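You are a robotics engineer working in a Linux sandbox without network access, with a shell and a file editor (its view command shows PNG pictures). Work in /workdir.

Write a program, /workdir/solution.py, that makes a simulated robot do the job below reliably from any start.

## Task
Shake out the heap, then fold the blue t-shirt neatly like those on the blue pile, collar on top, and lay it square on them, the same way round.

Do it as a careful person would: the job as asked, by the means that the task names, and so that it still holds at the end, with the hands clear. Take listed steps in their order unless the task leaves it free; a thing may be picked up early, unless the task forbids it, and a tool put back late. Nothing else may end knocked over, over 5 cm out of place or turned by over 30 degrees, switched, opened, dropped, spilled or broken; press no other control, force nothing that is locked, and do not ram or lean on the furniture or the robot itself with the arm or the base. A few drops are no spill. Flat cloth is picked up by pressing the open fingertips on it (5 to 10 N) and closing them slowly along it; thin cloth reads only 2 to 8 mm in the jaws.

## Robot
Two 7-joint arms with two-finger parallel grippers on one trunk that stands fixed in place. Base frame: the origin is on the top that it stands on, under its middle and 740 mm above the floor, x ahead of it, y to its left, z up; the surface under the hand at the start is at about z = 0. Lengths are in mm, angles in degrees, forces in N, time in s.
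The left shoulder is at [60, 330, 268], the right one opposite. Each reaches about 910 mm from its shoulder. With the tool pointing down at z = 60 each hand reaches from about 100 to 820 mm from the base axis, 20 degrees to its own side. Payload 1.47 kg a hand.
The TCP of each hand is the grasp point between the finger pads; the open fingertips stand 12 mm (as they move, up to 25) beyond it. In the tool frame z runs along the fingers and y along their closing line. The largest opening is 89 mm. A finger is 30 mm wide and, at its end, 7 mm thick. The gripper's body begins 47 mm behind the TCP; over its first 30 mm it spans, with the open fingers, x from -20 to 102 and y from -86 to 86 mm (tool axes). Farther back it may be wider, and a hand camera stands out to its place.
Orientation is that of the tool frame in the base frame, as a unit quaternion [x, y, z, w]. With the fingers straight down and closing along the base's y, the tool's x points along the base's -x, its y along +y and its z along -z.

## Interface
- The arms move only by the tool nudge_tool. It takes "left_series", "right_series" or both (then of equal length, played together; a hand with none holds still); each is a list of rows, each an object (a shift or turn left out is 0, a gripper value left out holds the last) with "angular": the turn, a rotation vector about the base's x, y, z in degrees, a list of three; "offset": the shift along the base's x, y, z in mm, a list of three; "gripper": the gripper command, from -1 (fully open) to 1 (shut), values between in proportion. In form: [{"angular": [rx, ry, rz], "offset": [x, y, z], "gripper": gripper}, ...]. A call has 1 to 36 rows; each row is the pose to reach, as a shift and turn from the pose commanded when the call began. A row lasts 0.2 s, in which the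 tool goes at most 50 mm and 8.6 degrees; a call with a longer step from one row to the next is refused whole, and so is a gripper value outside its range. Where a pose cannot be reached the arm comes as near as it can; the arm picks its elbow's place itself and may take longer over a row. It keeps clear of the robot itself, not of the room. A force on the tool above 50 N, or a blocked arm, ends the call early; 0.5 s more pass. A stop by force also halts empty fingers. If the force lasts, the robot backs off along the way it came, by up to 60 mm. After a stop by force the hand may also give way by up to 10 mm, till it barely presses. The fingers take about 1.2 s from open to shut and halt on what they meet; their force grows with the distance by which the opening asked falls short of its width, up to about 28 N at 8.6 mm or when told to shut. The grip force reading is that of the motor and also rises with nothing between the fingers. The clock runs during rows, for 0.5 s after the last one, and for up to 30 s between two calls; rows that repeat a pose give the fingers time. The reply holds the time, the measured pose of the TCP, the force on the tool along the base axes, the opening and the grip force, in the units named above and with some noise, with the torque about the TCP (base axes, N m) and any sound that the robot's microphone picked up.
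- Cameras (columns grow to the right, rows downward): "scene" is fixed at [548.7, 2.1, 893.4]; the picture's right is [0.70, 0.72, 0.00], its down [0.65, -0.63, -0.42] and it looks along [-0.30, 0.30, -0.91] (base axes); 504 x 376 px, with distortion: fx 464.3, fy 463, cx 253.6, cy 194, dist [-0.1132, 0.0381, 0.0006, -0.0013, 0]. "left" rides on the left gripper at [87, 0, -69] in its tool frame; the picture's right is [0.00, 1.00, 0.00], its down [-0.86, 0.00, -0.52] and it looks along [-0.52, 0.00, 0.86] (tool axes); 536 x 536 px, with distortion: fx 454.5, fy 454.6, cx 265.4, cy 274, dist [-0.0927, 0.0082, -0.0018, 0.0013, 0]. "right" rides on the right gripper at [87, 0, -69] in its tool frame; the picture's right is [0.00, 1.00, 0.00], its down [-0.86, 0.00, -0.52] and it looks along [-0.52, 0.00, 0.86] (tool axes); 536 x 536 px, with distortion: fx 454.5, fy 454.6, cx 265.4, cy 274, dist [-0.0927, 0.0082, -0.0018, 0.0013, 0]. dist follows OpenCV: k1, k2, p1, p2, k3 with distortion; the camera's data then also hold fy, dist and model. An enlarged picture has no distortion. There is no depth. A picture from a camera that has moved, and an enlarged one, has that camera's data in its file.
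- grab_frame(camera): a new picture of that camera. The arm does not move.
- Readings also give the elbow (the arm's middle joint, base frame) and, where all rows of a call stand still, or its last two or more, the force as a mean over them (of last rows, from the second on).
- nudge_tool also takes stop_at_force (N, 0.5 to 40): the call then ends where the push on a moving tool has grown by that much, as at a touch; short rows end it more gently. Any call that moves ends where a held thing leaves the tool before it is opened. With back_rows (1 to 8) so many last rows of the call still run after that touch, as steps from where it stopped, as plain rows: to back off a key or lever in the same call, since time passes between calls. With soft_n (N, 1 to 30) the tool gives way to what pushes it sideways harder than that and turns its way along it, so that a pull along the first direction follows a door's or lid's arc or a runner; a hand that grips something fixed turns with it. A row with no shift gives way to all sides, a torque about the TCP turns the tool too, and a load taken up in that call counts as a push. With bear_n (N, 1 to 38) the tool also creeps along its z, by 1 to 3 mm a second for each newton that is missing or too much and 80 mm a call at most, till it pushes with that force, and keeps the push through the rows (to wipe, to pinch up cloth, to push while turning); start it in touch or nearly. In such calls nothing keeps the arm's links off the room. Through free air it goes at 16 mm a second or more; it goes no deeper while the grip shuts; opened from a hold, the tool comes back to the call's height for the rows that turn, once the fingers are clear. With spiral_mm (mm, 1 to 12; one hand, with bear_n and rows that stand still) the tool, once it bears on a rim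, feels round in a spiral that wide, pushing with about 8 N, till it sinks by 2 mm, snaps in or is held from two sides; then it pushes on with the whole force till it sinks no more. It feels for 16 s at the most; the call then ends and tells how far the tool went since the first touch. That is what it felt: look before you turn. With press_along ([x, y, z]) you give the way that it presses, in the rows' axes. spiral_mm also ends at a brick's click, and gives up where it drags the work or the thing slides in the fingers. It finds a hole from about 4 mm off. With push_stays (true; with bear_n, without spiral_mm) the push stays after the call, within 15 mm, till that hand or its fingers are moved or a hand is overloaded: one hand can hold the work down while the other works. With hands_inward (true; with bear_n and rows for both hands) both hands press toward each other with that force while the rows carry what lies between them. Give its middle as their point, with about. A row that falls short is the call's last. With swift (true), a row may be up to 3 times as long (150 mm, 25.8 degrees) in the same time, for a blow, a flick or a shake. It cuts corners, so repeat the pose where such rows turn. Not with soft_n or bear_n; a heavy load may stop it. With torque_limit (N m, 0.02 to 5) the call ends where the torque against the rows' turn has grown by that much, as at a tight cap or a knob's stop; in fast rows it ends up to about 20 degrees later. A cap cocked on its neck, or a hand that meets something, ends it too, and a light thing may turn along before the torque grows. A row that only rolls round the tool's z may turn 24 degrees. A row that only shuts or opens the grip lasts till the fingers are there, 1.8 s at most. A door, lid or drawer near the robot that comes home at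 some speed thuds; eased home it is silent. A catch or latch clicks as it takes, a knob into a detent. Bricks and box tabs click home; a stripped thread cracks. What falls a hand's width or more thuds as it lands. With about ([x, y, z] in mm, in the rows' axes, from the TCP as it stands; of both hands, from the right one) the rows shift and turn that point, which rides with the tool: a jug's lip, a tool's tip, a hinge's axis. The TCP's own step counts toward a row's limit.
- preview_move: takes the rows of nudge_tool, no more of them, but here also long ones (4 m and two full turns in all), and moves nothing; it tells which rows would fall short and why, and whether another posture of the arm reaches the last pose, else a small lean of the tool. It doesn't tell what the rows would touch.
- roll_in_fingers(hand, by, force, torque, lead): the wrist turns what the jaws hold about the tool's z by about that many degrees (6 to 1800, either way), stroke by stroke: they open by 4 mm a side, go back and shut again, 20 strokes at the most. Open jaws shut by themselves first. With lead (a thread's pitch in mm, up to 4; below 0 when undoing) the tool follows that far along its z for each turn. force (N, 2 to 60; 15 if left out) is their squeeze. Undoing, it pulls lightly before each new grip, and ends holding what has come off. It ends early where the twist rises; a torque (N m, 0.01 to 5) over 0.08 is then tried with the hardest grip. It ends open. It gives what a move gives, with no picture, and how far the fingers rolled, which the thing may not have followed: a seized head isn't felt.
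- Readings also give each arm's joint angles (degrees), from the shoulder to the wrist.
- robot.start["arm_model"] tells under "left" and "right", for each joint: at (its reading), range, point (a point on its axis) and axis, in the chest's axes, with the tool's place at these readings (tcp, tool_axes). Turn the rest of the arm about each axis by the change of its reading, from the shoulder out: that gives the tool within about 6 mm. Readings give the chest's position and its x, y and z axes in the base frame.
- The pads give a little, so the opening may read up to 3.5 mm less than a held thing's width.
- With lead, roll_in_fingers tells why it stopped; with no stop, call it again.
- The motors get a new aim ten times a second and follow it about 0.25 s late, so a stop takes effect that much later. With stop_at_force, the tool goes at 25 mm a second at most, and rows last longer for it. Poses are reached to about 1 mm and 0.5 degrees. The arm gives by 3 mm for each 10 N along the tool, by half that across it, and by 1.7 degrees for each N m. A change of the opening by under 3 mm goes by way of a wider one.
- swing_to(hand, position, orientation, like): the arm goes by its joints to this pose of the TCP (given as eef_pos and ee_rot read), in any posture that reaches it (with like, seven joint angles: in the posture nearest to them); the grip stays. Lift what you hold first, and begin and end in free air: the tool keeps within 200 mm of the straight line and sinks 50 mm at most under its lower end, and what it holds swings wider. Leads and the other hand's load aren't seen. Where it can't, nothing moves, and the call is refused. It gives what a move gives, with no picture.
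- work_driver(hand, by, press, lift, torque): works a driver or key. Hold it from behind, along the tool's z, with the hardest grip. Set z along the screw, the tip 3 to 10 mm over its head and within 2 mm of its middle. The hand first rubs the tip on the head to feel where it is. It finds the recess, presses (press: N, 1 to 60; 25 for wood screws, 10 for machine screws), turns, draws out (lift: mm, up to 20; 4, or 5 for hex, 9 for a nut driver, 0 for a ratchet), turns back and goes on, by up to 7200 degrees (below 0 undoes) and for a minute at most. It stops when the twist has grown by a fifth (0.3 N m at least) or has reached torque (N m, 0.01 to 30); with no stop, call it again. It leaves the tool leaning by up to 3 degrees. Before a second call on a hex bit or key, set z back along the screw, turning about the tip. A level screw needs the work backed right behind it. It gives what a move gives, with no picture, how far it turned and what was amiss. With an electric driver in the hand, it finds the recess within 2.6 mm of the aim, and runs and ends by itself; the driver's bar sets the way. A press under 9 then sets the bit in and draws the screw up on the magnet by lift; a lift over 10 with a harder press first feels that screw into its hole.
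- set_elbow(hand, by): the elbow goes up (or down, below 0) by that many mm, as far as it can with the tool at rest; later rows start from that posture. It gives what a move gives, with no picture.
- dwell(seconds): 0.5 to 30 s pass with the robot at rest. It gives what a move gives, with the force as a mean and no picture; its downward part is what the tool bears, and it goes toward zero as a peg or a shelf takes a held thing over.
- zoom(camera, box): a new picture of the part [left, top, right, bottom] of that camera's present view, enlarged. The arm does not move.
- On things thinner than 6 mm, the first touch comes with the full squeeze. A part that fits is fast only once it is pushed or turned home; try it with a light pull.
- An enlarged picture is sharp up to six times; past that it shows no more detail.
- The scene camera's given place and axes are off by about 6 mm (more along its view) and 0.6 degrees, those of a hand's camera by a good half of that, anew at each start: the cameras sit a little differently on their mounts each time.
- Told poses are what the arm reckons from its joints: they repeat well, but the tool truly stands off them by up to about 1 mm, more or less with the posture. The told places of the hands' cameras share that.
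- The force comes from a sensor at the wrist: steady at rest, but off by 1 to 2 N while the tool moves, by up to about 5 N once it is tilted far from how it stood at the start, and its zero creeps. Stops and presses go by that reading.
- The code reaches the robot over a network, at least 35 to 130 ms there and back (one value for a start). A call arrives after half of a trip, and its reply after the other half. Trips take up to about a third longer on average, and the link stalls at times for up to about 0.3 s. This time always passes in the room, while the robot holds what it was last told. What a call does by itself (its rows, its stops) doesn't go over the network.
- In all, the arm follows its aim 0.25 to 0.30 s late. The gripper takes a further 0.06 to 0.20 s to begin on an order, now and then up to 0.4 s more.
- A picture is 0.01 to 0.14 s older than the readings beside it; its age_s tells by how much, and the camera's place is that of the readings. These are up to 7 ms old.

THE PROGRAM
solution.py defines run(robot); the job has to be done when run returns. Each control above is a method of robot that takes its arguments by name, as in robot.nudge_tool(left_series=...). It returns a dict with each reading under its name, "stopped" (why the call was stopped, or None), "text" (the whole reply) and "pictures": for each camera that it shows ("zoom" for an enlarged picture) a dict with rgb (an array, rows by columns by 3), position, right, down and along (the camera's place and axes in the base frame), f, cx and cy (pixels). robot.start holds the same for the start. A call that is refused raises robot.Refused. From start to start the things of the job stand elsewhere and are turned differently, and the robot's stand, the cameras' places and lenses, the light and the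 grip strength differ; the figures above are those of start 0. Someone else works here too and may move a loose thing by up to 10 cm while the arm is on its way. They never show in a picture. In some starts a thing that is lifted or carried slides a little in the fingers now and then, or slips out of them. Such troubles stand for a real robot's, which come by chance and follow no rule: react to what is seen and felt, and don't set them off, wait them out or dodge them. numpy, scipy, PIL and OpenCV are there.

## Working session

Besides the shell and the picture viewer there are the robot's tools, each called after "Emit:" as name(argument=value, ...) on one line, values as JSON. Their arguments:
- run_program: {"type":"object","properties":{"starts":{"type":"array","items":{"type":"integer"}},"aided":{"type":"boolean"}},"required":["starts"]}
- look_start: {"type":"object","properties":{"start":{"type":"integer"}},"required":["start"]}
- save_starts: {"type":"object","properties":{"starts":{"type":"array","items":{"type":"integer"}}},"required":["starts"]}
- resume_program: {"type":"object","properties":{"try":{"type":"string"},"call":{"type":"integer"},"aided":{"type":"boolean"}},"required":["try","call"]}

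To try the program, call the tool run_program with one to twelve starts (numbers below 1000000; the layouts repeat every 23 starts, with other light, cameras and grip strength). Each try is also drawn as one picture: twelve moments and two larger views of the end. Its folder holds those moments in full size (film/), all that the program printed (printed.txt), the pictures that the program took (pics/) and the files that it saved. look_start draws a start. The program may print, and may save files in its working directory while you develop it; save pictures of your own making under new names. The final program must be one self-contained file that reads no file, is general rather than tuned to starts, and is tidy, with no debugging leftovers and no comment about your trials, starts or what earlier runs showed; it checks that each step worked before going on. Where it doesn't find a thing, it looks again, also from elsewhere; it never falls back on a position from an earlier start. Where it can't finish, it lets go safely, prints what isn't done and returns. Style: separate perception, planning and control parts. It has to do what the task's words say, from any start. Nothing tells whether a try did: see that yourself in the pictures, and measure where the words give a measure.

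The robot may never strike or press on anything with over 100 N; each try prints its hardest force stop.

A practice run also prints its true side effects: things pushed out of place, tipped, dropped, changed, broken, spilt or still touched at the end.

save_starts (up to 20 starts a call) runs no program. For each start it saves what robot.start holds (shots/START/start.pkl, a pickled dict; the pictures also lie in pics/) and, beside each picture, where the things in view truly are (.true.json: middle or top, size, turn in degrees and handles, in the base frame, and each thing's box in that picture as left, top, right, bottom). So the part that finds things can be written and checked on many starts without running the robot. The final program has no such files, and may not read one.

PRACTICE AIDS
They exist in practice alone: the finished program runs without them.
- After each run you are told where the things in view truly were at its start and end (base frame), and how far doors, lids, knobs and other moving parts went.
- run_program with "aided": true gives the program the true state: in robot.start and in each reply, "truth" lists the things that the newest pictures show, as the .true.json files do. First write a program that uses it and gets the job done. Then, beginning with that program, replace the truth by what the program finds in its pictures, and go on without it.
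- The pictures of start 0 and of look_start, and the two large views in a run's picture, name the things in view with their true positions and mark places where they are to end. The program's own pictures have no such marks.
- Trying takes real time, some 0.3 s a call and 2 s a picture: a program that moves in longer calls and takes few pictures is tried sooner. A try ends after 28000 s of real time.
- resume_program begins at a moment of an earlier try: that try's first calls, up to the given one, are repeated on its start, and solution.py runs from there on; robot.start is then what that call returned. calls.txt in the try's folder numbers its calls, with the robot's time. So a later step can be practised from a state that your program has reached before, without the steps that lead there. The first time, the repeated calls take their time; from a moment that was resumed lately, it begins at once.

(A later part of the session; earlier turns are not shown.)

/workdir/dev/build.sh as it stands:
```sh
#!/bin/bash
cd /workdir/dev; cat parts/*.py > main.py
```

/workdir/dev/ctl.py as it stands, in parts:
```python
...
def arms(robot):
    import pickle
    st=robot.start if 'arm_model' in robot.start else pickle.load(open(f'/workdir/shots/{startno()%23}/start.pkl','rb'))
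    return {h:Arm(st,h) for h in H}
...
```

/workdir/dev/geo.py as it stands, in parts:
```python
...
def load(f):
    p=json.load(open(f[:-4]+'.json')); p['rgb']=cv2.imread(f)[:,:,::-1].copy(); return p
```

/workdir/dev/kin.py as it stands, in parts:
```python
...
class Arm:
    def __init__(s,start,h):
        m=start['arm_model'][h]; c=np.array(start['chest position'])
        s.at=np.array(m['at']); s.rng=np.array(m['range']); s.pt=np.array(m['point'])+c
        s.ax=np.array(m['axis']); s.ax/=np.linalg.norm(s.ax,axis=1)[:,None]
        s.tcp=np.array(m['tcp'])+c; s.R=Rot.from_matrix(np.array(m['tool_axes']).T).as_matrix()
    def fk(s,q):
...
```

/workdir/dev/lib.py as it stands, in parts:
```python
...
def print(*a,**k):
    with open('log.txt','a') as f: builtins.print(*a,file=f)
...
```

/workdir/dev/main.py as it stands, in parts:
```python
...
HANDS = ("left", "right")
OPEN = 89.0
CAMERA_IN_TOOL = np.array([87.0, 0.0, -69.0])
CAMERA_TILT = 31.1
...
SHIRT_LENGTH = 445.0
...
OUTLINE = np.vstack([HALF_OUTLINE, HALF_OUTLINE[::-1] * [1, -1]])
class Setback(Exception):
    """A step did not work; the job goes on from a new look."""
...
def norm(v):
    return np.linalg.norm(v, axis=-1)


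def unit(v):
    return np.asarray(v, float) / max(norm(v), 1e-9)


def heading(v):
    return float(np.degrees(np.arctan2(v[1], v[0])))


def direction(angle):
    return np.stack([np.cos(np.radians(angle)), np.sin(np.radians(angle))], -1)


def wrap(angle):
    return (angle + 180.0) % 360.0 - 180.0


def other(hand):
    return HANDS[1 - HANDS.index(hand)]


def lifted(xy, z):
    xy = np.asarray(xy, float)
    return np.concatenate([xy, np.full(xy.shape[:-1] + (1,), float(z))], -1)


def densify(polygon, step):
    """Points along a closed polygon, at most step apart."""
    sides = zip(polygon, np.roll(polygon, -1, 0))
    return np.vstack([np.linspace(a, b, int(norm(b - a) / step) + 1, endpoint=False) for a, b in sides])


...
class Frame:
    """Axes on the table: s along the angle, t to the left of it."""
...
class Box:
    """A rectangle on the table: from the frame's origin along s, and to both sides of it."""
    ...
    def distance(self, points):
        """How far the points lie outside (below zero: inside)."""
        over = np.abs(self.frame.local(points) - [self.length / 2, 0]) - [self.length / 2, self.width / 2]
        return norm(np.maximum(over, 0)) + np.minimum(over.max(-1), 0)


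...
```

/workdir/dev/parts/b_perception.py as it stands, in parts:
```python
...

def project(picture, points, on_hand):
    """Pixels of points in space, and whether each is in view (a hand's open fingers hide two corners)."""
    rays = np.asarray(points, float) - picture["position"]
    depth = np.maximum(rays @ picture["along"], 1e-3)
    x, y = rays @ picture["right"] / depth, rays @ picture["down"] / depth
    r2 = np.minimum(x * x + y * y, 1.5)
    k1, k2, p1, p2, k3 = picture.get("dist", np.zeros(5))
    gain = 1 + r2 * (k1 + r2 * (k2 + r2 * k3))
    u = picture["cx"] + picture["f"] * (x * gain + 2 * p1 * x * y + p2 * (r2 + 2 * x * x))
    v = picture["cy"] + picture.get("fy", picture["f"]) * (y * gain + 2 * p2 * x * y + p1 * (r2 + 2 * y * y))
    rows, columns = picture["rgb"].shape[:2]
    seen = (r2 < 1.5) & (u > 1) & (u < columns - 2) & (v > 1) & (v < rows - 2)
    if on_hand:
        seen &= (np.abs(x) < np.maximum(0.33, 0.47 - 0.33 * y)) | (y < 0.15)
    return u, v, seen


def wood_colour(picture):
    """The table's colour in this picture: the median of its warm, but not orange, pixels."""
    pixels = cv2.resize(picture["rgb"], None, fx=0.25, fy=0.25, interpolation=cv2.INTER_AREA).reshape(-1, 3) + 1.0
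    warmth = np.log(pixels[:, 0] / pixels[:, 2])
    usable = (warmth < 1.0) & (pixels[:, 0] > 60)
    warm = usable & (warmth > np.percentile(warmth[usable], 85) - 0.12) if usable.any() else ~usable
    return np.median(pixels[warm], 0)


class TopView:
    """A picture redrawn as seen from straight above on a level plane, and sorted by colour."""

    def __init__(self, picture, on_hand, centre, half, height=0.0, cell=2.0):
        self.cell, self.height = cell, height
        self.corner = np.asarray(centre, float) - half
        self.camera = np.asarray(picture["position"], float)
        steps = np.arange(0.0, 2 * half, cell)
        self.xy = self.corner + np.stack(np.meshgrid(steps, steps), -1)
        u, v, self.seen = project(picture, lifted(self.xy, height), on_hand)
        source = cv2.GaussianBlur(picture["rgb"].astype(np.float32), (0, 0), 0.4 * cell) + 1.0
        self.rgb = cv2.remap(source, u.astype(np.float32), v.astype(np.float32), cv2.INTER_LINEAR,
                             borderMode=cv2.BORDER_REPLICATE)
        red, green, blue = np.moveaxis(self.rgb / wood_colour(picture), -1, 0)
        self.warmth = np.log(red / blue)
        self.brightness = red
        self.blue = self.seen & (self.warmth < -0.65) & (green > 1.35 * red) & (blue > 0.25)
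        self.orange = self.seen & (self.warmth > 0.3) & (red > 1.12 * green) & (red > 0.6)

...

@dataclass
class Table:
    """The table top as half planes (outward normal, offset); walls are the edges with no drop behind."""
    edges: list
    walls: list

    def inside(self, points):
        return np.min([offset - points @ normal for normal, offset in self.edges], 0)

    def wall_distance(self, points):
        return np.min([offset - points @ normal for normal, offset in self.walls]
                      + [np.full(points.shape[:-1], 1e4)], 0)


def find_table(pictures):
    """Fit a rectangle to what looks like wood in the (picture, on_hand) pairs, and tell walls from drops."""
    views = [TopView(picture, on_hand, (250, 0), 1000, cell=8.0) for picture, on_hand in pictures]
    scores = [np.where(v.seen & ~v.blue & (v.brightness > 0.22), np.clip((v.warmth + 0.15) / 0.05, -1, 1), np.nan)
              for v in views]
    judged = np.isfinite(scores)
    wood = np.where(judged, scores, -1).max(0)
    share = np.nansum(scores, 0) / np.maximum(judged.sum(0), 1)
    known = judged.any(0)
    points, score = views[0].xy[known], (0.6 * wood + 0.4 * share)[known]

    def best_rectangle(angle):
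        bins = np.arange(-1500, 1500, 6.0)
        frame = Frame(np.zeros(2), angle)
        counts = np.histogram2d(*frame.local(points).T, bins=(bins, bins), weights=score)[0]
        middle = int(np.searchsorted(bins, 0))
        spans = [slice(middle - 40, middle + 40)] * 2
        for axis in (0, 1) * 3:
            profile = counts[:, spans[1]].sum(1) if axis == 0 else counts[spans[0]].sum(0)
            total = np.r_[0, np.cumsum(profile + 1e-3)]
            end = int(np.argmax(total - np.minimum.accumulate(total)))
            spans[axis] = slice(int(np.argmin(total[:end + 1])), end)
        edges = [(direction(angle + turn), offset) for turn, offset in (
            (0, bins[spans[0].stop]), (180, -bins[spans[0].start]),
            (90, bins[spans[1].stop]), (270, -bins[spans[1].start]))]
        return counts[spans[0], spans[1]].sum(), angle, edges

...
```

View /workdir/view/a.png

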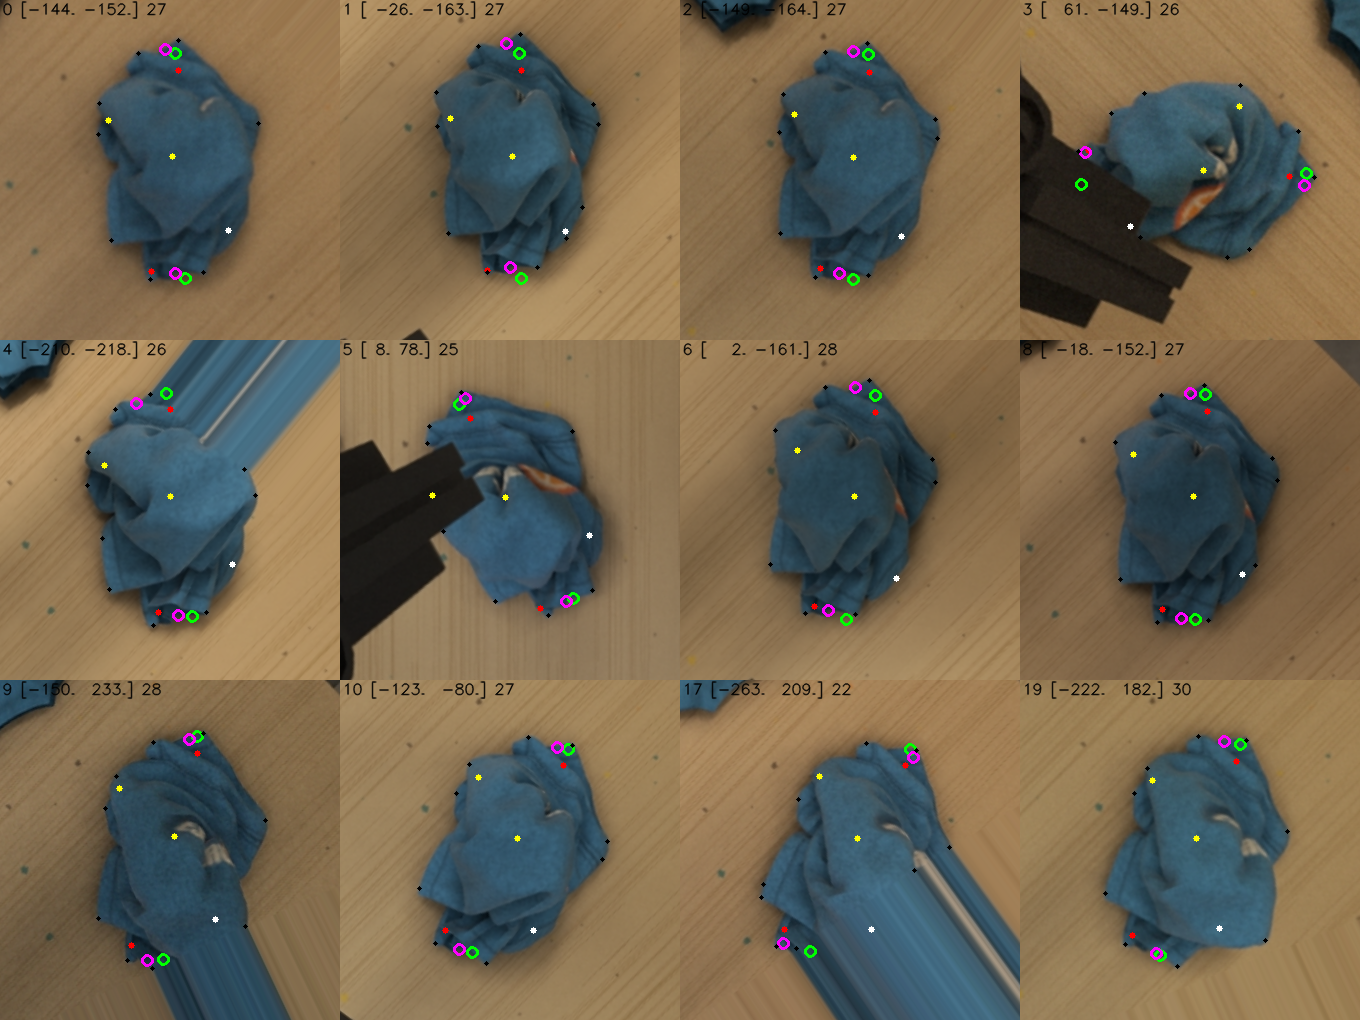

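```bash
cd /workdir/dev/parts; python3 - <<'EOF'
p='a_head.py'; s=open(p).read()
s+='''@dataclass
class Spheres:
    """A body roughly filled with spheres."""
    centres: np.ndarray
    radii: np.ndarray

    @staticmethod
    def join(parts):
        return Spheres(np.vstack([p.centres for p in parts]), np.concatenate([p.radii for p in parts]))

    def gap_to(self, body):
        return float((norm(self.centres[:, None] - body.centres) - self.radii[:, None] - body.radii).min())

    def gap_to_sight(self, eye, points):
        """For each point, how far the line of sight to it passes the spheres."""
        rays, centres = points - eye, self.centres - eye
        length2 = (rays ** 2).sum(-1)[..., None]
        inner = rays @ centres.T
        share = np.clip(inner / length2, 0, 1)
        distance2 = (centres ** 2).sum(-1) - 2 * share * inner + share ** 2 * length2
        return (np.sqrt(np.maximum(distance2, 0)) - self.radii).min(-1)


@dataclass
class Pose:
    """A hand's pose: its TCP, its turn about the vertical, how far its fingers lean and how far they open."""
    position: np.ndarray
    yaw: float
    gap: float
    lean: np.ndarray = field(default_factory=lambda: np.zeros(2))

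    @property
    def axes(self):
        return tilt(self.lean) @ turn_matrix([0, 0, np.radians(self.yaw)]) @ np.diag([-1.0, 1.0, -1.0])

    def moved(self, xy=(0, 0), z=0.0, **changes):
        return replace(self, position=self.position + [xy[0], xy[1], z], **changes)

    def toward(self, goal, share):
        pairs = zip((self.position, self.yaw, self.gap, self.lean), (goal.position, goal.yaw, goal.gap, goal.lean))
        return Pose(*(a + (b - a) * share for a, b in pairs))

    def turn_to(self, goal):
        return float(np.hypot(goal.yaw - self.yaw, norm(goal.lean - self.lean)))


def turn_matrix(vector):
    return cv2.Rodrigues(np.array(vector, float))[0]


def turn_vector(matrix):
    return cv2.Rodrigues(matrix)[0].ravel()


def tilt(lean):
    return turn_matrix(np.radians([lean[1], -lean[0], 0.0]))


def fingertips(xy, z, closing, gap=0.0, lean=(0.0, 0.0)):
    """The pose with the fingertips at a place, closing along a heading. They reach farther as they shut."""
    pose = Pose(lifted(xy, z), closing - 90.0, gap, np.array(lean, float))
    beyond_tcp = np.sqrt(55.0 ** 2 - (gap / 2 - 9.0) ** 2) - 30.0
    return replace(pose, position=pose.position - beyond_tcp * pose.axes[:, 2])


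'''
open(p,'w').write(s)

p='b_perception.py'; s=open(p).read()
old=s[s.index("def project("):s.index("def wood_colour")]
new='''@dataclass
class Shot:
    """A picture, whether a hand's camera took it, and the robot's links that may stand in it."""
    picture: dict
    on_hand: bool
    links: Spheres = None

    def project(self, points):
        """Pixels of points in space, and whether each is in view (open fingers hide two corners)."""
        camera = self.picture
        rays = np.asarray(points, float) - camera["position"]
        depth = np.maximum(rays @ camera["along"], 1e-3)
        x, y = rays @ camera["right"] / depth, rays @ camera["down"] / depth
        r2 = np.minimum(x * x + y * y, 1.5)
        k1, k2, p1, p2, k3 = camera.get("dist", np.zeros(5))
        gain = 1 + r2 * (k1 + r2 * (k2 + r2 * k3))
        u = camera["cx"] + camera["f"] * (x * gain + 2 * p1 * x * y + p2 * (r2 + 2 * x * x))
        v = camera["cy"] + camera.get("fy", camera["f"]) * (y * gain + 2 * p2 * x * y + p1 * (r2 + 2 * y * y))
        rows, columns = camera["rgb"].shape[:2]
        seen = (r2 < 1.5) & (u > 1) & (u < columns - 2) & (v > 1) & (v < rows - 2)
        if self.on_hand:
            seen &= (np.abs(x) < np.maximum(0.33, 0.46 - 0.33 * y)) | (y < 0.15)
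        return u, v, seen


'''
s=s.replace(old,new)
old=s[s.index("    def __init__(self, picture, on_hand, centre"):s.index("        self.rgb = cv2.remap")]
new='''    def __init__(self, shot, centre, half, height=0.0, cell=2.0):
        self.shot, self.cell, self.height = shot, cell, height
        picture = shot.picture
        self.corner = np.asarray(centre, float) - half
        self.camera = np.asarray(picture["position"], float)
        steps = np.arange(0.0, 2 * half, cell)
        self.xy = self.corner + np.stack(np.meshgrid(steps, steps), -1)
        u, v, self.seen = shot.project(lifted(self.xy, height))
        if shot.links is not None:
            gaps = shot.links.gap_to_sight(self.camera, lifted(self.xy[2::4, 2::4], height))
            self.seen &= cv2.resize(gaps, self.seen.shape) > 0
        source = cv2.GaussianBlur(picture["rgb"].astype(np.float32), (0, 0), 0.4 * cell) + 1.0
'''
s=s.replace(old,new)
s=s.replace('''def find_table(pictures):
    """Fit a rectangle to what looks like wood in the (picture, on_hand) pairs, and tell walls from drops."""
    views = [TopView(picture, on_hand, (250, 0), 1000, cell=8.0) for picture, on_hand in pictures]''','''def find_table(shots):
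    """Fit a rectangle to what looks like wood, and tell walls (bright) from drops to the floor (dark)."""
    views = [TopView(shot, (250, 0), 1000, cell=8.0) for shot in shots]''')
open(p,'w').write(s)
EOF
cat > c_arms.py <<'EOF'
# ---------------------------------------------------------------------------------------------------
# Planning: the arms
# ---------------------------------------------------------------------------------------------------

HOVER = 165.0
MAST = Spheres(np.array([(-10.0, 0.0, z) for z in range(40, 700, 70)]), np.full(10, 70.0))


@dataclass
class Stance:
    """An arm at given joint angles."""
    joints: np.ndarray
    tcp: np.ndarray
    axes: np.ndarray
    points: np.ndarray
    joint_axes: np.ndarray

    def links(self):
        shoulder, elbow, wrist = self.points[[0, 3, 4]]
        centres = np.vstack([np.outer([0.3, 0.65], shoulder * [0, 0, 1]) + shoulder * [1, 1, 0],
                             np.linspace(shoulder, elbow, 4), np.linspace(elbow, wrist, 5)[1:]])
        return Spheres(centres, np.array([70.0] * 5 + [80.0] + [65.0] * 4))

    def hand(self, gap):
        knuckle = 10.0 + 0.4 * gap
        shape = np.array([(0, 0, -240, 55), (0, 0, -170, 52), (0, 0, -100, 52), (0, knuckle, -55, 40),
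                          (0, -knuckle, -55, 40), (80, 0, -75, 24), (0, 0, 0, 22)], float)
        return Spheres(self.tcp + shape[:, :3] @ self.axes.T, shape[:, 3])

    def body(self, gap=OPEN):
        return Spheres.join([self.links(), self.hand(gap)])


class Arm:
    """The kinematics of one arm, from the model that the robot gives."""

    def __init__(self, start, hand):
        model, chest = start["arm_model"][hand], np.array(start["chest position"])
        self.model_joints, self.limits = np.array(model["at"]), np.array(model["range"])
        self.points, self.tcp = np.array(model["point"]) + chest, np.array(model["tcp"]) + chest
        self.joint_axes = np.array([unit(axis) for axis in model["axis"]])
        self.axes = Rotation.from_matrix(np.array(model["tool_axes"]).T).as_matrix()
        self.shoulder = self.points[0]
        self.upper_arm, self.forearm = norm(np.diff(self.points[[0, 3, 4]], axis=0))
        wrist = (self.points[4] - self.tcp) @ self.axes
        self.wrist_aside, self.wrist_behind = norm(wrist[:2]), -wrist[2]

    def stance(self, joints):
        turn, shift, points, axes = np.eye(3), np.zeros(3), [], []
        for point, axis, angle in zip(self.points, self.joint_axes, np.radians(joints - self.model_joints)):
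            points.append(turn @ point + shift)
            axes.append(turn @ axis)
            turn = turn @ turn_matrix(axis * angle)
            shift = points[-1] - turn @ point
        return Stance(joints, turn @ self.tcp + shift, turn @ self.axes, np.array(points), np.array(axes))

    def approach(self, stance, pose, free=np.ones(7), rounds=6):
        """Move to a pose by the least joint motion, as the robot does; gives the stance and the miss."""
        goal = pose.axes
        for left in range(rounds, -1, -1):
            error = np.r_[(pose.position - stance.tcp) / 1000, turn_vector(goal @ stance.axes.T)]
            miss = 1000 * norm(error[:3]) + 300 * norm(error[3:])
            if miss < 1.0 or left == 0:
                return stance, miss
            jacobian = np.vstack([np.cross(stance.joint_axes, stance.tcp - stance.points).T / 1000,
                                  stance.joint_axes.T]) * free
            change = np.degrees(jacobian.T @ np.linalg.solve(jacobian @ jacobian.T + 1e-4 * np.eye(6), error))
            stance = self.stance(stance.joints + change * min(1.0, 25.0 / max(np.abs(change).max(), 1e-9)))

    def posture(self, pose, twist=0.0):
        """The elbow-up stance for a pose, the upper arm twisted as given; None if out of reach."""
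        aim = heading(pose.position - self.wrist_behind * pose.axes[:, 2] - self.shoulder)
        model_aim = heading(self.joint_axes[1]) - 90.0
        base = wrap(self.model_joints[0] + np.sign(self.joint_axes[0, 2]) * (aim - model_aim))
        guess = self.stance(np.array([base, 0, twist, 120, 0, 60, 0.0]))
        roll = np.degrees(Rotation.from_matrix(pose.axes @ guess.axes.T).as_rotvec() @ guess.joint_axes[6])
        guess = self.stance(guess.joints + roll * np.eye(7)[6])
        stance, miss = self.approach(guess, pose, 1 - np.eye(7)[2], rounds=14)
        return self.stance(np.r_[stance.joints[:6], wrap(stance.joints[6])]) if miss < 2 else None


@dataclass
class Step:
    """Poses to pass through together, one for each grip, and the mm that a row may cover on the way."""
    poses: tuple
    pace: float = 45.0
    swift: bool = False
    least_rows: int = 1


@dataclass
class Plan:
    """Who carries out a list of steps: for each grip the hand, its half turn and its first stance."""
    hands: tuple
    turns: tuple
    stances: tuple
    swept: Spheres
    margin: float

    def assign(self, steps):
        """The steps with their poses keyed by hand."""
        return [replace(step, poses={hand: replace(pose, yaw=pose.yaw + turn)
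                                     for hand, turn, pose in zip(self.hands, self.turns, step.poses)})
                for step in steps]


class ArmPlanner:
    """Rehearses motions on the arm models. A margin is the mm to spare at the tightest spot."""

    AMPLE = 30.0

    def __init__(self, start):
        self.arms = {hand: Arm(start, hand) for hand in HANDS}
        self.cameras = {hand: start["pictures"][hand] for hand in HANDS}
        self.table = Table([], [])

    def margin(self, hand, stance, gap=OPEN):
        """The room from joint limits, full stretch, walls, the mast and the arm's own base."""
        arm, tool = self.arms[hand], stance.hand(gap)
        elbow, wrist = stance.points[[3, 4]]
        spare_angle = np.minimum(stance.joints - arm.limits[:, 0], arm.limits[:, 1] - stance.joints).min()
        column = Spheres(stance.links().centres[:3], np.full(3, 70.0))
        return min(4 * (spare_angle - 4), arm.upper_arm + arm.forearm - 6 - norm(wrist - arm.shoulder),
                   (self.table.wall_distance(np.array([elbow[:2], wrist[:2]])) - [145, 125]).min(),
                   (self.table.wall_distance(tool.centres[:, :2]) - tool.radii).min() - 15,
                   stance.body(gap).gap_to(MAST) - 15, tool.gap_to(column) - 25)

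    def rehearse(self, hand, poses):
        """The best way for one arm to follow the poses: its stances and their margin."""
        arm, best = self.arms[hand], (None, -np.inf)
        for twist in (0, -15, 15, -30, 30):
            stance, stances, margin = arm.posture(poses[0], twist), [], np.inf
            if stance is None:
                break
            for pose in poses:
                stance, miss = arm.approach(stance, pose)
                stances.append(stance)
                margin = min(margin, self.margin(hand, stance, pose.gap), np.inf if miss < 3 else -miss)
                if margin < max(best[1], -60):
                    break
            else:
                best = (stances, margin) if margin > best[1] + 3 else best
            if best[1] > self.AMPLE:
                break
        return best

    def plan(self, steps, stances, choices=None):
        """Find hands and half turns for the steps' grips. The plan's margin is below zero if none will do."""
        count = len(steps[0].poses)
        rows = [steps[0].poses]
        for before, after in zip(steps, steps[1:]):
            pairs = list(zip(before.poses, after.poses))
            n = max(int(max(norm(b.position - a.position) / 110, a.turn_to(b) / 25)) + 1 for a, b in pairs)
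            rows += [[a.toward(b, (i + 1) / n) for a, b in pairs] for i in range(n)]
        best, best_score = Plan((), (), (), None, -np.inf), -np.inf
        for hands in choices or itertools.permutations(HANDS, count):
            options = []
            for i, hand in enumerate(hands):
                tried = [(turn, *self.rehearse(hand, [replace(row[i], yaw=row[i].yaw + turn) for row in rows]))
                         for turn in (0, 180)]
                options.append([(turn, path, margin, [s.body(row[i].gap) for s, row in zip(path, rows)])
                                for turn, path, margin in tried if path])
            for combination in itertools.product(*options):
                turns, paths, margins, bodies = zip(*combination)
                margin = min(margins)
                if count == 2:
                    margin = min(margin, min(a.gap_to(b) for a, b in zip(*bodies)) - 10)
                travel = sum(np.abs(path[0].joints - stances[hand].joints).max() for hand, path in zip(hands, paths))
                score = min(margin, self.AMPLE) - 0.02 * travel
                if score > best_score:
                    swept = Spheres.join([body for part in bodies for body in part])
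                    best, best_score = Plan(hands, turns, tuple(path[0] for path in paths), swept, margin), score
        return best

    def swing_margin(self, hand, start, goal, obstacle):
        """The margin of a straight move in joint angles; what its two ends lack is not held against it."""
        shares = np.linspace(0, 1, 3 + int(np.abs(goal.joints - start.joints).max() / 15))
        path = [self.arms[hand].stance(start.joints + (goal.joints - start.joints) * k) for k in shares]
        margins = np.array([(self.margin(hand, s), s.body(60.0).gap_to(obstacle) - 10, s.tcp[2] - HOVER + 45)
                            for s in path])
        return float((margins - np.minimum(0, np.minimum(margins[0], margins[-1]) - 5)).min())

    def resting_places(self, hand, stance):
        """Stances with the hand drawn in, all round the shoulder, the nearest first."""
        arm, places = self.arms[hand], []
        for angle, reach in itertools.product(range(-120, 121, 20), (290, 400)):
            place = arm.posture(Pose(lifted(arm.shoulder[:2] + reach * direction(angle), 240), angle - 180, OPEN))
            if place is not None:
                places.append(arm.stance(np.r_[place.joints[:6], stance.joints[6]]))
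        places = [p for p in places if self.margin(hand, p) > 10 and (not self.table.edges or self.table.inside(p.tcp[:2]) > -150)]
        return sorted(places, key=lambda p: np.abs(p.joints - stance.joints).max())

    def out_of_the_way(self, hand, stance, room):
        """A stance for an idle hand, where room(body) is ample or else greatest."""
        if room(stance.body()) > self.AMPLE:
            return stance
        return max(self.resting_places(hand, stance) + [stance], key=lambda p: min(room(p.body()), self.AMPLE))

    def route(self, stances, goals):
        """Swings (hand, stance) that bring both arms to their goals in turn, by way of a rest if need be."""
        def margin_of(swings):
            now, least = dict(stances), np.inf
            for hand, goal in swings:
                least = min(least, self.swing_margin(hand, now[hand], goal, now[other(hand)].body(60.0)),
                            goal.body(34.0).gap_to(now[other(hand)].body(34.0)))
                now[hand] = goal
            return least

        def candidates():
            for order in (HANDS, HANDS[::-1]):
                yield [(hand, goals[hand]) for hand in order if goals[hand] is not stances[hand]]
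            rests = [[(hand, p) for p in self.resting_places(hand, stances[hand])[:12]] for hand in HANDS]
            for hand, rest in itertools.chain(*zip(*rests)):
                yield [(hand, rest), (other(hand), goals[other(hand)]), (hand, goals[hand])]

        best, best_margin = None, -15.0
        for swings in candidates():
            margin = margin_of(swings)
            if margin > 0:
                return swings
            if margin > best_margin:
                best, best_margin = swings, margin
        if best is None:
            raise Setback("the arms have no free way to the next step")
        return best

    def camera_pose(self, xy, height, yaw):
        """The pose that has the hand's camera look straight down from a place."""
        pose = Pose(lifted(xy, height), yaw, OPEN, CAMERA_TILT * direction(yaw + 180))
        return replace(pose, position=pose.position - pose.axes @ CAMERA_IN_TOOL)

    def share_in_view(self, hand, pose, points):
        axes, tip = pose.axes, np.radians(CAMERA_TILT)
        camera = dict(self.cameras[hand], position=pose.position + axes @ CAMERA_IN_TOOL, right=axes[:, 1],
                      down=axes @ [-np.cos(tip), 0, -np.sin(tip)], along=axes @ [-np.sin(tip), 0, np.cos(tip)])
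        return Shot(camera, True).project(points)[2].mean()

    def viewpoint(self, region, stances, hands=HANDS, lowest=480.0):
        """A hand, and stances for both arms, that show a region of the table from above."""
        middle, points = (region.min(0) + region.max(0)) / 2, lifted(region, 0)
        shifts = [np.zeros(2)] + [r * direction(a) for r in (60, 130, 220) for a in range(0, 360, 45)]
        options = []
        for hand, shift, height, skew in itertools.product(hands, shifts, (lowest, 580.0, 660.0), range(-90, 91, 30)):
            outward = middle + shift - self.arms[hand].shoulder[:2]
            if 150 < norm(outward) < 700:
                cost = norm(shift) + 0.2 * height + 0.15 * abs(skew) + 0.05 * norm(outward)
                options.append((cost, hand, (middle + shift, height, heading(outward) - 180 + skew)))
        best, best_cost = None, np.inf
        for cost, hand, place in sorted(options, key=lambda option: option[0]):
            if cost > best_cost:
                break
            pose = self.camera_pose(*place)
            cost += 6000 * (1 - self.share_in_view(hand, pose, points))
            stance = self.arms[hand].posture(pose) if cost < best_cost else None
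            if stance is not None and self.margin(hand, stance) > 15:
                best, best_cost = (hand, stance, lifted(*place[:2])), cost
        if best is None:
            raise Setback("no camera can be brought over the place")
        hand, stance, eye = best
        idle = self.out_of_the_way(other(hand), stances[other(hand)], lambda body: min(
            body.gap_to(stance.body()), body.gap_to_sight(eye, points).min() + 15))
        return hand, {hand: stance, other(hand): idle}


EOF
cat > d_cloth.py <<'EOF'
# ---------------------------------------------------------------------------------------------------
# Planning: the cloth
# ---------------------------------------------------------------------------------------------------

PINCH_GAP = 34.0
PINCH_HEIGHT = 6.0
HEM_GRIP = 142.0
SLEEVE_GRIP = 250.0

# Paths of the hands as (s, z) in the frame where the shirt is to lie.
HANG, HANG_SHAKEN = (230, 425), (90, 395)
LAY = [(90, 345), (400, 35), (420, 10)]
RAISE, RAISE_SHAKEN = (230, 475), (90, 445)
FLING = [(270, 465), (-10, 465), (-10, 465), (120, 355), (410, 45), (435, 10)]


@dataclass
class Workplace:
    """Where the shirt is to lie, and on which side of it (+1 or -1 in t) the left hand works."""
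    frame: Frame
    left_side: int
    margin: float


class WorkplaceFinder:
    """Rates all places and headings on the table with a quick planar model of the arms."""

    def __init__(self, planner, pile):
        self.arms, self.table, self.pile = planner.arms, planner.table, pile
        middles = np.stack(np.meshgrid(np.arange(100, 700, 20.0), np.arange(-500, 500, 20.0)), -1).reshape(-1, 2)
        middles = middles[self.table.inside(middles) > 200]
        self.angles = np.repeat(np.arange(0, 360, 7.5), len(middles))
        self.origins = np.tile(middles, (48, 1)) - SHIRT_LENGTH / 2 * direction(self.angles)
        self.pile_hand = min(HANDS, key=lambda hand: norm(pile.centre - self.arms[hand].shoulder[:2]))

    def at(self, s, t):
        return self.origins + s * direction(self.angles) + t * direction(self.angles + 90)

    def reach(self, hand, xy, z):
        arm = self.arms[hand]
        base = arm.shoulder[:2]
        radius = norm(xy - base)
        outward = (xy - base) / radius[:, None]
        out, up = radius - arm.wrist_aside, z + 25 + arm.wrist_behind - arm.shoulder[2]
        span = np.hypot(out, up)
        bend = np.arccos(np.clip((arm.upper_arm ** 2 + span ** 2 - arm.forearm ** 2) / (2 * arm.upper_arm * span), -1, 1))
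        elbow = base + outward * (arm.upper_arm * np.cos(np.arctan2(up, out) + bend))[:, None]
        return np.min([arm.upper_arm + arm.forearm - 10 - span, radius - 215,
                       self.table.wall_distance(xy) - 85, self.table.wall_distance(base + outward * out[:, None]) - 125,
                       self.table.wall_distance(elbow) - 120, self.beside(hand, xy, MAST.centres[0, :2]) - 150,
                       norm(xy - self.arms[other(hand)].shoulder[:2]) - 170], 0)

    def beside(self, hand, xy, points):
        """How far points lie from the line between a shoulder and its hand."""
        base = self.arms[hand].shoulder[:2]
        share = np.clip(((points - base) * (xy - base)).sum(-1) / norm(xy - base) ** 2, 0, 1)
        return norm(base + share[:, None] * (xy - base) - points)

    def both(self, left, right, z):
        """The margin with the two hands at (s, t) places, their arms not crossed."""
        left, right = self.at(*left), self.at(*right)
        apart = np.minimum(self.beside("left", left, right), self.beside("right", right, left))
        (lx, ly), (rx, ry) = (left - self.arms["right"].shoulder[:2]).T, (right - self.arms["right"].shoulder[:2]).T
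        (ax, ay), (bx, by) = (left - self.arms["left"].shoulder[:2]).T, (right - self.arms["left"].shoulder[:2]).T
        crossed = (rx * ly - ry * lx < 0) & (bx * ay - by * ax < 0)
        return np.min([self.reach("left", left, z), self.reach("right", right, z), np.where(crossed, -200, apart - 100)], 0)

    def either(self, moves):
        """The margin of two-handed moves (first place, second place, z), whichever hand takes which."""
        return np.maximum(np.min([self.both(a, b, z) for a, b, z in moves], 0),
                          np.min([self.both(b, a, z) for a, b, z in moves], 0))

    def free(self, outline):
        points = np.array([self.at(s, t) for s, t in densify(np.array(outline, float), 60)])
        posts = [arm.shoulder[:2] for arm in self.arms.values()] + [MAST.centres[0, :2]]
        return np.min([self.table.inside(points) - 10, self.pile.distance(points) - 10]
                      + [norm(points - post) - 75 for post in posts], 0).min(0)

    def best(self, margins, left_side):
        margins = np.array(margins)
        i = np.argmin(np.exp(-np.clip(margins, -300, 300) / 15).sum(0))
        return Workplace(Frame(self.origins[i], self.angles[i]), left_side, float(margins[:, i].min()))

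    def for_shaking(self):
        room = self.free([(120, -170), (430, -260), (430, 260), (120, 170)])
        return [self.best([room] + [self.both((s, side * SLEEVE_GRIP), (s, -side * SLEEVE_GRIP), z)
                                    for s, z in [HANG, HANG_SHAKEN] + LAY], side) for side in (1, -1)]

    def for_folding(self):
        margins = [self.free(OUTLINE), self.reach(self.pile_hand, self.at(225, 0), 0),
                   self.reach(self.pile_hand, self.at(110, 0), 250),
                   self.either([((s, 72), (s, -72), 10) for s in (425, 60)])]
        margins += [self.either([((120, side * 225), (415, side * 150), 0), ((120, -side * 50), (415, 0), 10)])
                    for side in (1, -1)]
        return [self.best(margins + [self.both((s, side * HEM_GRIP), (s, -side * HEM_GRIP), z)
                                     for s, z in [RAISE, RAISE_SHAKEN] + FLING], side) for side in (1, -1)]


@dataclass
class Grip:
    """Where to pinch: the place, the heading from the edge into the cloth, the opening and the tips' height."""
    xy: np.ndarray
    inward: float
    gap: float = PINCH_GAP
    z: float = PINCH_HEIGHT
    lean: tuple = (0.0, 0.0)

    def pose(self, xy=None, z=None, turn=0.0, gap=0.0):
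        return fingertips(self.xy if xy is None else xy, self.z if z is None else z, self.inward + turn, gap, self.lean)


def approach_steps(grips):
    return [Step(tuple(g.pose(z=HOVER - 20, gap=g.gap) for g in grips)), Step(tuple(g.pose(gap=g.gap) for g in grips))]


def release_steps(last, gap, wipe=(0.0, 0.0)):
    """Open, stroke the edge flat along wipe, and rise."""
    wipe = np.asarray(wipe, float)
    steps = [Step(tuple(p.moved(gap=gap) for p in last.poses), least_rows=3)]
    if wipe.any():
        steps.append(Step(tuple(p.moved(wipe, 15, gap=gap) for p in last.poses)))
    return steps + [Step(tuple(p.moved(1.5 * wipe, max(90, HOVER - p.position[2]), gap=gap) for p in last.poses))]


class Carry:
    """Poses of two grips, the left hand's first, that hold the shirt between them across a workplace."""

    def __init__(self, grips, place):
        self.grips, self.place = grips, place
        line = grips[0].xy - grips[1].xy
        self.middle, self.half = grips[0].xy - line / 2, norm(line) / 2
        self.line = 90 + wrap(heading(line) - 90)
        self.turn = 90 + wrap(place.frame.angle + 90 * place.left_side - 90) - self.line

    def step(self, middle, z, share=1.0, **options):
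        arm = self.half * direction(self.line + share * self.turn)
        return Step(tuple(g.pose(middle + sign * arm, z, share * self.turn) for g, sign in zip(self.grips, (1, -1))),
                    **options)

    def through(self, path, **options):
        return [self.step(self.place.frame.at(s, 0), z, **options) for s, z in path]

    def shake(self, rest, shaken):
        return self.through([shaken, shaken, rest, rest] * 3, pace=149.0, swift=True)


def fold_steps(grips, travels, landing):
    """Carry pinched edges inward by their travels, on arcs about the fold line."""
    steps = []
    for angle in (30, 60, 90, 120, 150, 170, 180):
        poses = []
        for grip, travel in zip(grips, travels):
            ahead = 14 + (travel - 14) * (1 - np.cos(np.radians(angle))) / 2
            rise = (travel - 6) / 2 * np.sin(np.radians(angle)) * (0.85 if travel > 200 else 1.0)
            poses.append(grip.pose(grip.xy + ahead * direction(grip.inward), rise + landing * angle / 180))
        steps.append(Step(tuple(poses), least_rows=2))
    return steps


def transfer_steps(grip, pile, length):
    """Lift a folded shirt by its fold, so that it hangs, and draw it over the pile from the collar's end."""
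    turn = wrap(pile.frame.angle - grip.inward)
    top, ahead = pile.height, direction(grip.inward)
    lift = [Step((grip.pose(grip.xy + 15 * ahead, grip.z + 90),), least_rows=4),
            Step((grip.pose(grip.xy + 105 * ahead, length + 30),), least_rows=6)]
    path = [(-70, length + 25, 35), (-70, length + 25, 35), (-70, length + 25, 35), (20, length + 5, 25),
            (length - 65, top + 45, 25), (length - 30, top + 14, 15)]
    return lift, [Step((grip.pose(pile.frame.at(s, 0), z, turn),), pace) for s, z, pace in path]


EOF
cd /workdir; dev/build.sh
cat > dev/layouts.py <<'EOF'
import sys,glob,time,json,pickle; sys.path.insert(0,'/workdir/dev')
from main import *
def layout(n):
    st=pickle.load(open(f'/workdir/shots/{n}/start.pkl','rb')); tr=[]
    for f in glob.glob(f'/workdir/shots/{n}/pics/*.true.json'): tr+=json.load(open(f))['things']
    top=[t for t in tr if t['name'].startswith('folded') and t['centre'][2]>25][0]; heap=[t for t in tr if t['name']=='blue t-shirt'][0]
    a=top['yaw']-90; c=np.array(top['centre'][:2]); pile=Box(Frame(c-108*direction(a),a),216,178,42)
    if n==3: E=[(45,462),(-135,342),(135,900),(-45,852)]; W=[1]
    elif n==5: E=[(0,750),(180,48),(90,756),(-90,714)]; W=[0]
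    else: E=[(45,c@direction(45)+200),(-135,600),(135,246),(-45,550)]; W=[3]
    E=[(direction(a),o) for a,o in E]
    pl=ArmPlanner(st); pl.table=Table(E,[E[i] for i in W])
    return st,pl,pile,heap
def aw(p): return np.round([p@direction(45),550-p@direction(-45)]).astype(int).tolist()
if __name__=='__main__':
    for n in range(23):
        st,pl,pile,heap=layout(n); t=time.time(); W=WorkplaceFinder(pl,pile); a=W.for_shaking(); b=W.for_folding()
        print(n,round(time.time()-t,1),'sep',round(norm(np.array(st['left_eef_pos'])-st['right_eef_pos'])),'pile',aw(pile.centre),'|',' | '.join(f"{aw(w.frame.origin) if n not in(3,5) else w.frame.origin.round()} {wrap(w.frame.angle):.0f} m{w.margin:.0f}" for w in a+b))
EOF
python3 dev/layouts.py
```

```text
0 1.5 sep 435 pile [535, 651] | [324, 581] -30 m16 | [368, 118] 158 m-6 | [106, 409] 22 m-17 | [384, 166] -180 m-35
1 1.5 sep 384 pile [588, 630] | [353, 558] -38 m14 | [396, 118] 158 m-3 | [106, 409] 22 m-18 | [384, 166] -180 m-35
2 1.3 sep 499 pile [633, 612] | [228, 601] -15 m15 | [479, 159] 165 m6 | [106, 409] 22 m-18 | [384, 166] -180 m-35
3 1.3 sep 417 pile [288, -44] | [  78. -260.] 0 m-14 | [ 601. -211.] -172 m2 | [ 283. -237.] 45 m-47 | [541.  -9.] 172 m-58
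4 1.5 sep 406 pile [666, 628] | [256, 601] -15 m14 | [493, 173] 165 m13 | [106, 409] 22 m-18 | [384, 166] -180 m-35
5 2.1 sep 453 pile [466, 855] | [ 159. -249.] 8 m55 | [ 641. -191.] -172 m27 | [194.  65.] -22 m4 | [562.  -0.] -180 m-25
6 1.2 sep 343 pile [596, 638] | [353, 581] -30 m14 | [396, 118] 158 m-3 | [106, 409] 22 m-18 | [384, 166] -180 m-35
7 1.1 sep 438 pile [545, 636] | [353, 558] -38 m14 | [368, 118] 158 m-6 | [106, 409] 22 m-18 | [384, 166] -180 m-35
8 1.0 sep 380 pile [509, 650] | [353, 558] -38 m14 | [355, 66] 150 m-20 | [106, 409] 22 m-18 | [384, 166] -180 m-35
9 1.3 sep 332 pile [600, 628] | [353, 558] -38 m14 | [396, 118] 158 m-3 | [106, 409] 22 m-18 | [384, 166] -180 m-35
10 1.2 sep 331 pile [578, 624] | [353, 558] -38 m14 | [396, 118] 158 m-3 | [106, 409] 22 m-18 | [384, 166] -180 m-35
11 1.4 sep 488 pile [659, 624] | [256, 601] -15 m14 | [493, 173] 165 m13 | [106, 409] 22 m-18 | [384, 166] -180 m-35
12 1.0 sep 425 pile [508, 643] | [353, 558] -38 m14 | [630, 303] 172 m-29 | [106, 409] 22 m-18 | [384, 166] -180 m-35
13 1.3 sep 464 pile [598, 660] | [395, 595] -30 m18 | [396, 118] 158 m-3 | [106, 409] 22 m-18 | [384, 166] -180 m-35
14 1.1 sep 501 pile [582, 644] | [353, 581] -30 m14 | [368, 118] 158 m-4 | [106, 409] 22 m-18 | [384, 166] -180 m-35
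15 1.0 sep 391 pile [528, 632] | [353, 558] -38 m14 | [630, 303] 172 m-22 | [106, 409] 22 m-18 | [384, 166] -180 m-35
16 1.1 sep 504 pile [581, 641] | [381, 581] -30 m12 | [396, 118] 158 m-3 | [106, 409] 22 m-18 | [384, 166] -180 m-35
17 1.4 sep 466 pile [781, 628] | [341, 630] -15 m33 | [588, 232] 172 m27 | [106, 409] 22 m-17 | [384, 166] -180 m-35
18 1.0 sep 416 pile [528, 644] | [353, 558] -38 m14 | [368, 118] 158 m-25 | [106, 409] 22 m-18 | [384, 166] -180 m-35
19 1.4 sep 462 pile [763, 624] | [313, 630] -15 m31 | [588, 232] 172 m27 | [106, 409] 22 m-18 | [384, 166] -180 m-35
20 1.0 sep 496 pile [518, 631] | [353, 558] -38 m14 | [630, 303] 172 m-23 | [106, 409] 22 m-18 | [384, 166] -180 m-35
21 1.1 sep 450 pile [569, 631] | [353, 558] -38 m14 | [368, 118] 158 m-4 | [106, 409] 22 m-18 | [384, 166] -180 m-35
22 1.2 sep 427 pile [634, 650] | [256, 601] -15 m14 | [493, 173] 165 m10 | [106, 409] 22 m-18 | [384, 166] -180 m-35
```

```bash
cd /workdir; cat > dev/t_m.py <<'EOF'
from layouts import *
st,pl,pile,heap=layout(int(sys.argv[1])); W=WorkplaceFinder(pl,pile)
def AW(a,w): return a*direction(45)+(550-w)*direction(-45)
W.origins=np.array([AW(330,570),AW(300,570),AW(340,590)]); W.angles=np.array([-45.,-45,-35])
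print('free',W.free(OUTLINE).round()); print('pile',W.reach('left',W.at(225,0),0).round(),W.reach('left',W.at(110,0),250).round())
print('half',W.either([((s, 72), (s, -72), 10) for s in (425, 60)]).round())
for side in(1,-1):
    for a,b,z in [((120, side * 225), (415, side * 150), 0), ((120, -side * 50), (415, 0), 10)]: print('side',side,W.both(a,b,z).round(),W.reach('left',W.at(*a),z).round(),W.reach('right',W.at(*b),z).round())
for s,z in [RAISE,RAISE_SHAKEN]+FLING: print(s,z,W.both((s,142),(s,-142),z).round(),W.reach('left',W.at(s,142),z).round(),W.reach('right',W.at(s,-142),z).round())
EOF
cd dev; python3 t_m.py 2
```

```text
free [ 11.  32. -32.]
pile [155. 144. 172.] [71. 67. 57.]
half [15.  6. 16.]
side 1 [ 33.  44. -39.] [187. 168. 168.] [ 33.  44. -39.]
side 1 [47. 48. 65.] [76. 77. 65.] [47. 48. 68.]
side -1 [  1. -22.  34.] [  1. -22.  34.] [53. 55. 49.]
side -1 [47. 48. 68.] [94. 85. 78.] [47. 48. 68.]
230 475 [33. 41. 40.] [33. 41. 44.] [69. 85. 40.]
90 445 [11.  0. 21.] [111.  94.  92.] [11.  0. 21.]
270 465 [18. 26. 29.] [18. 26. 29.] [80. 96. 46.]
-10 465 [-45. -58. -39.] [39. 16. 18.] [-45. -58. -39.]
-10 465 [-45. -58. -39.] [39. 16. 18.] [-45. -58. -39.]
120 355 [29. 20. 40.] [136. 120. 117.] [29. 20. 40.]
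410 45 [57. 59. 55.] [ 75.  75. 115.] [57. 59. 55.]
435 10 [36. 38. 33.] [50. 50. 94.] [36. 38. 33.]
```

```bash
cd /workdir; cat > dev/t_mast.py <<'EOF'
import sys,glob; sys.path.insert(0,'/workdir/dev')
from main import *; from geo import load
T=[]
fs=['runs/020_start2300/pics/004_left.png','runs/020_start2303/pics/002_left.png','runs/020_start2309/pics/003_right.png','runs/020_start2310/pics/005_right.png','runs/020_start2303/pics/003_right.png','runs/009_start2/pics/025_left.png','shots/8/pics/000_scene.png','shots/12/pics/000_scene.png','runs/020_start2303/pics/008_scene.png']
for f in fs:
    p=load(f); im=p['rgb'][:,:,::-1].copy(); im=(255*(im/255.)**.6).astype(np.uint8)
    for z in range(0,700,100):
        u,v,s=Shot(p,False).project(np.array([-10,0,z])); cv2.circle(im,(int(u),int(v)),3,(0,0,255),-1); cv2.putText(im,str(z),(int(u)+4,int(v)),0,.4,(0,255,0))
    c=np.zeros((536,536,3),np.uint8); c[:im.shape[0],:im.shape[1]]=im; T.append(c)
cv2.imwrite('/workdir/view/a.png',np.vstack([np.hstack(T[i:i+3]) for i in range(0,len(T),3)]))
EOF
python3 dev/t_mast.py; grep -h "robot's body" runs/*/log.txt | cut -c1-260 | head -5
```

```text
[ 442.0] t=45.5 open stop=None ["left hand out of reach, approached as far as the arm can: row 4 (row 4: the arm would meet the robot's body; short by 29.0 mm and 0.0 degrees)"]
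[ 496.9] t=51.1 open stop=None ["left hand out of reach, approached as far as the arm can: row 4 (row 4: the arm would meet the robot's body; short by 30.0 mm and 0.0 degrees)"]
[ 501.3] t=51.9 view stop=None ["left hand out of reach, approached as far as the arm can: row 1 (row 1: the arm would meet the robot's body; short by 28.0 mm and 0.0 degrees)"]
```

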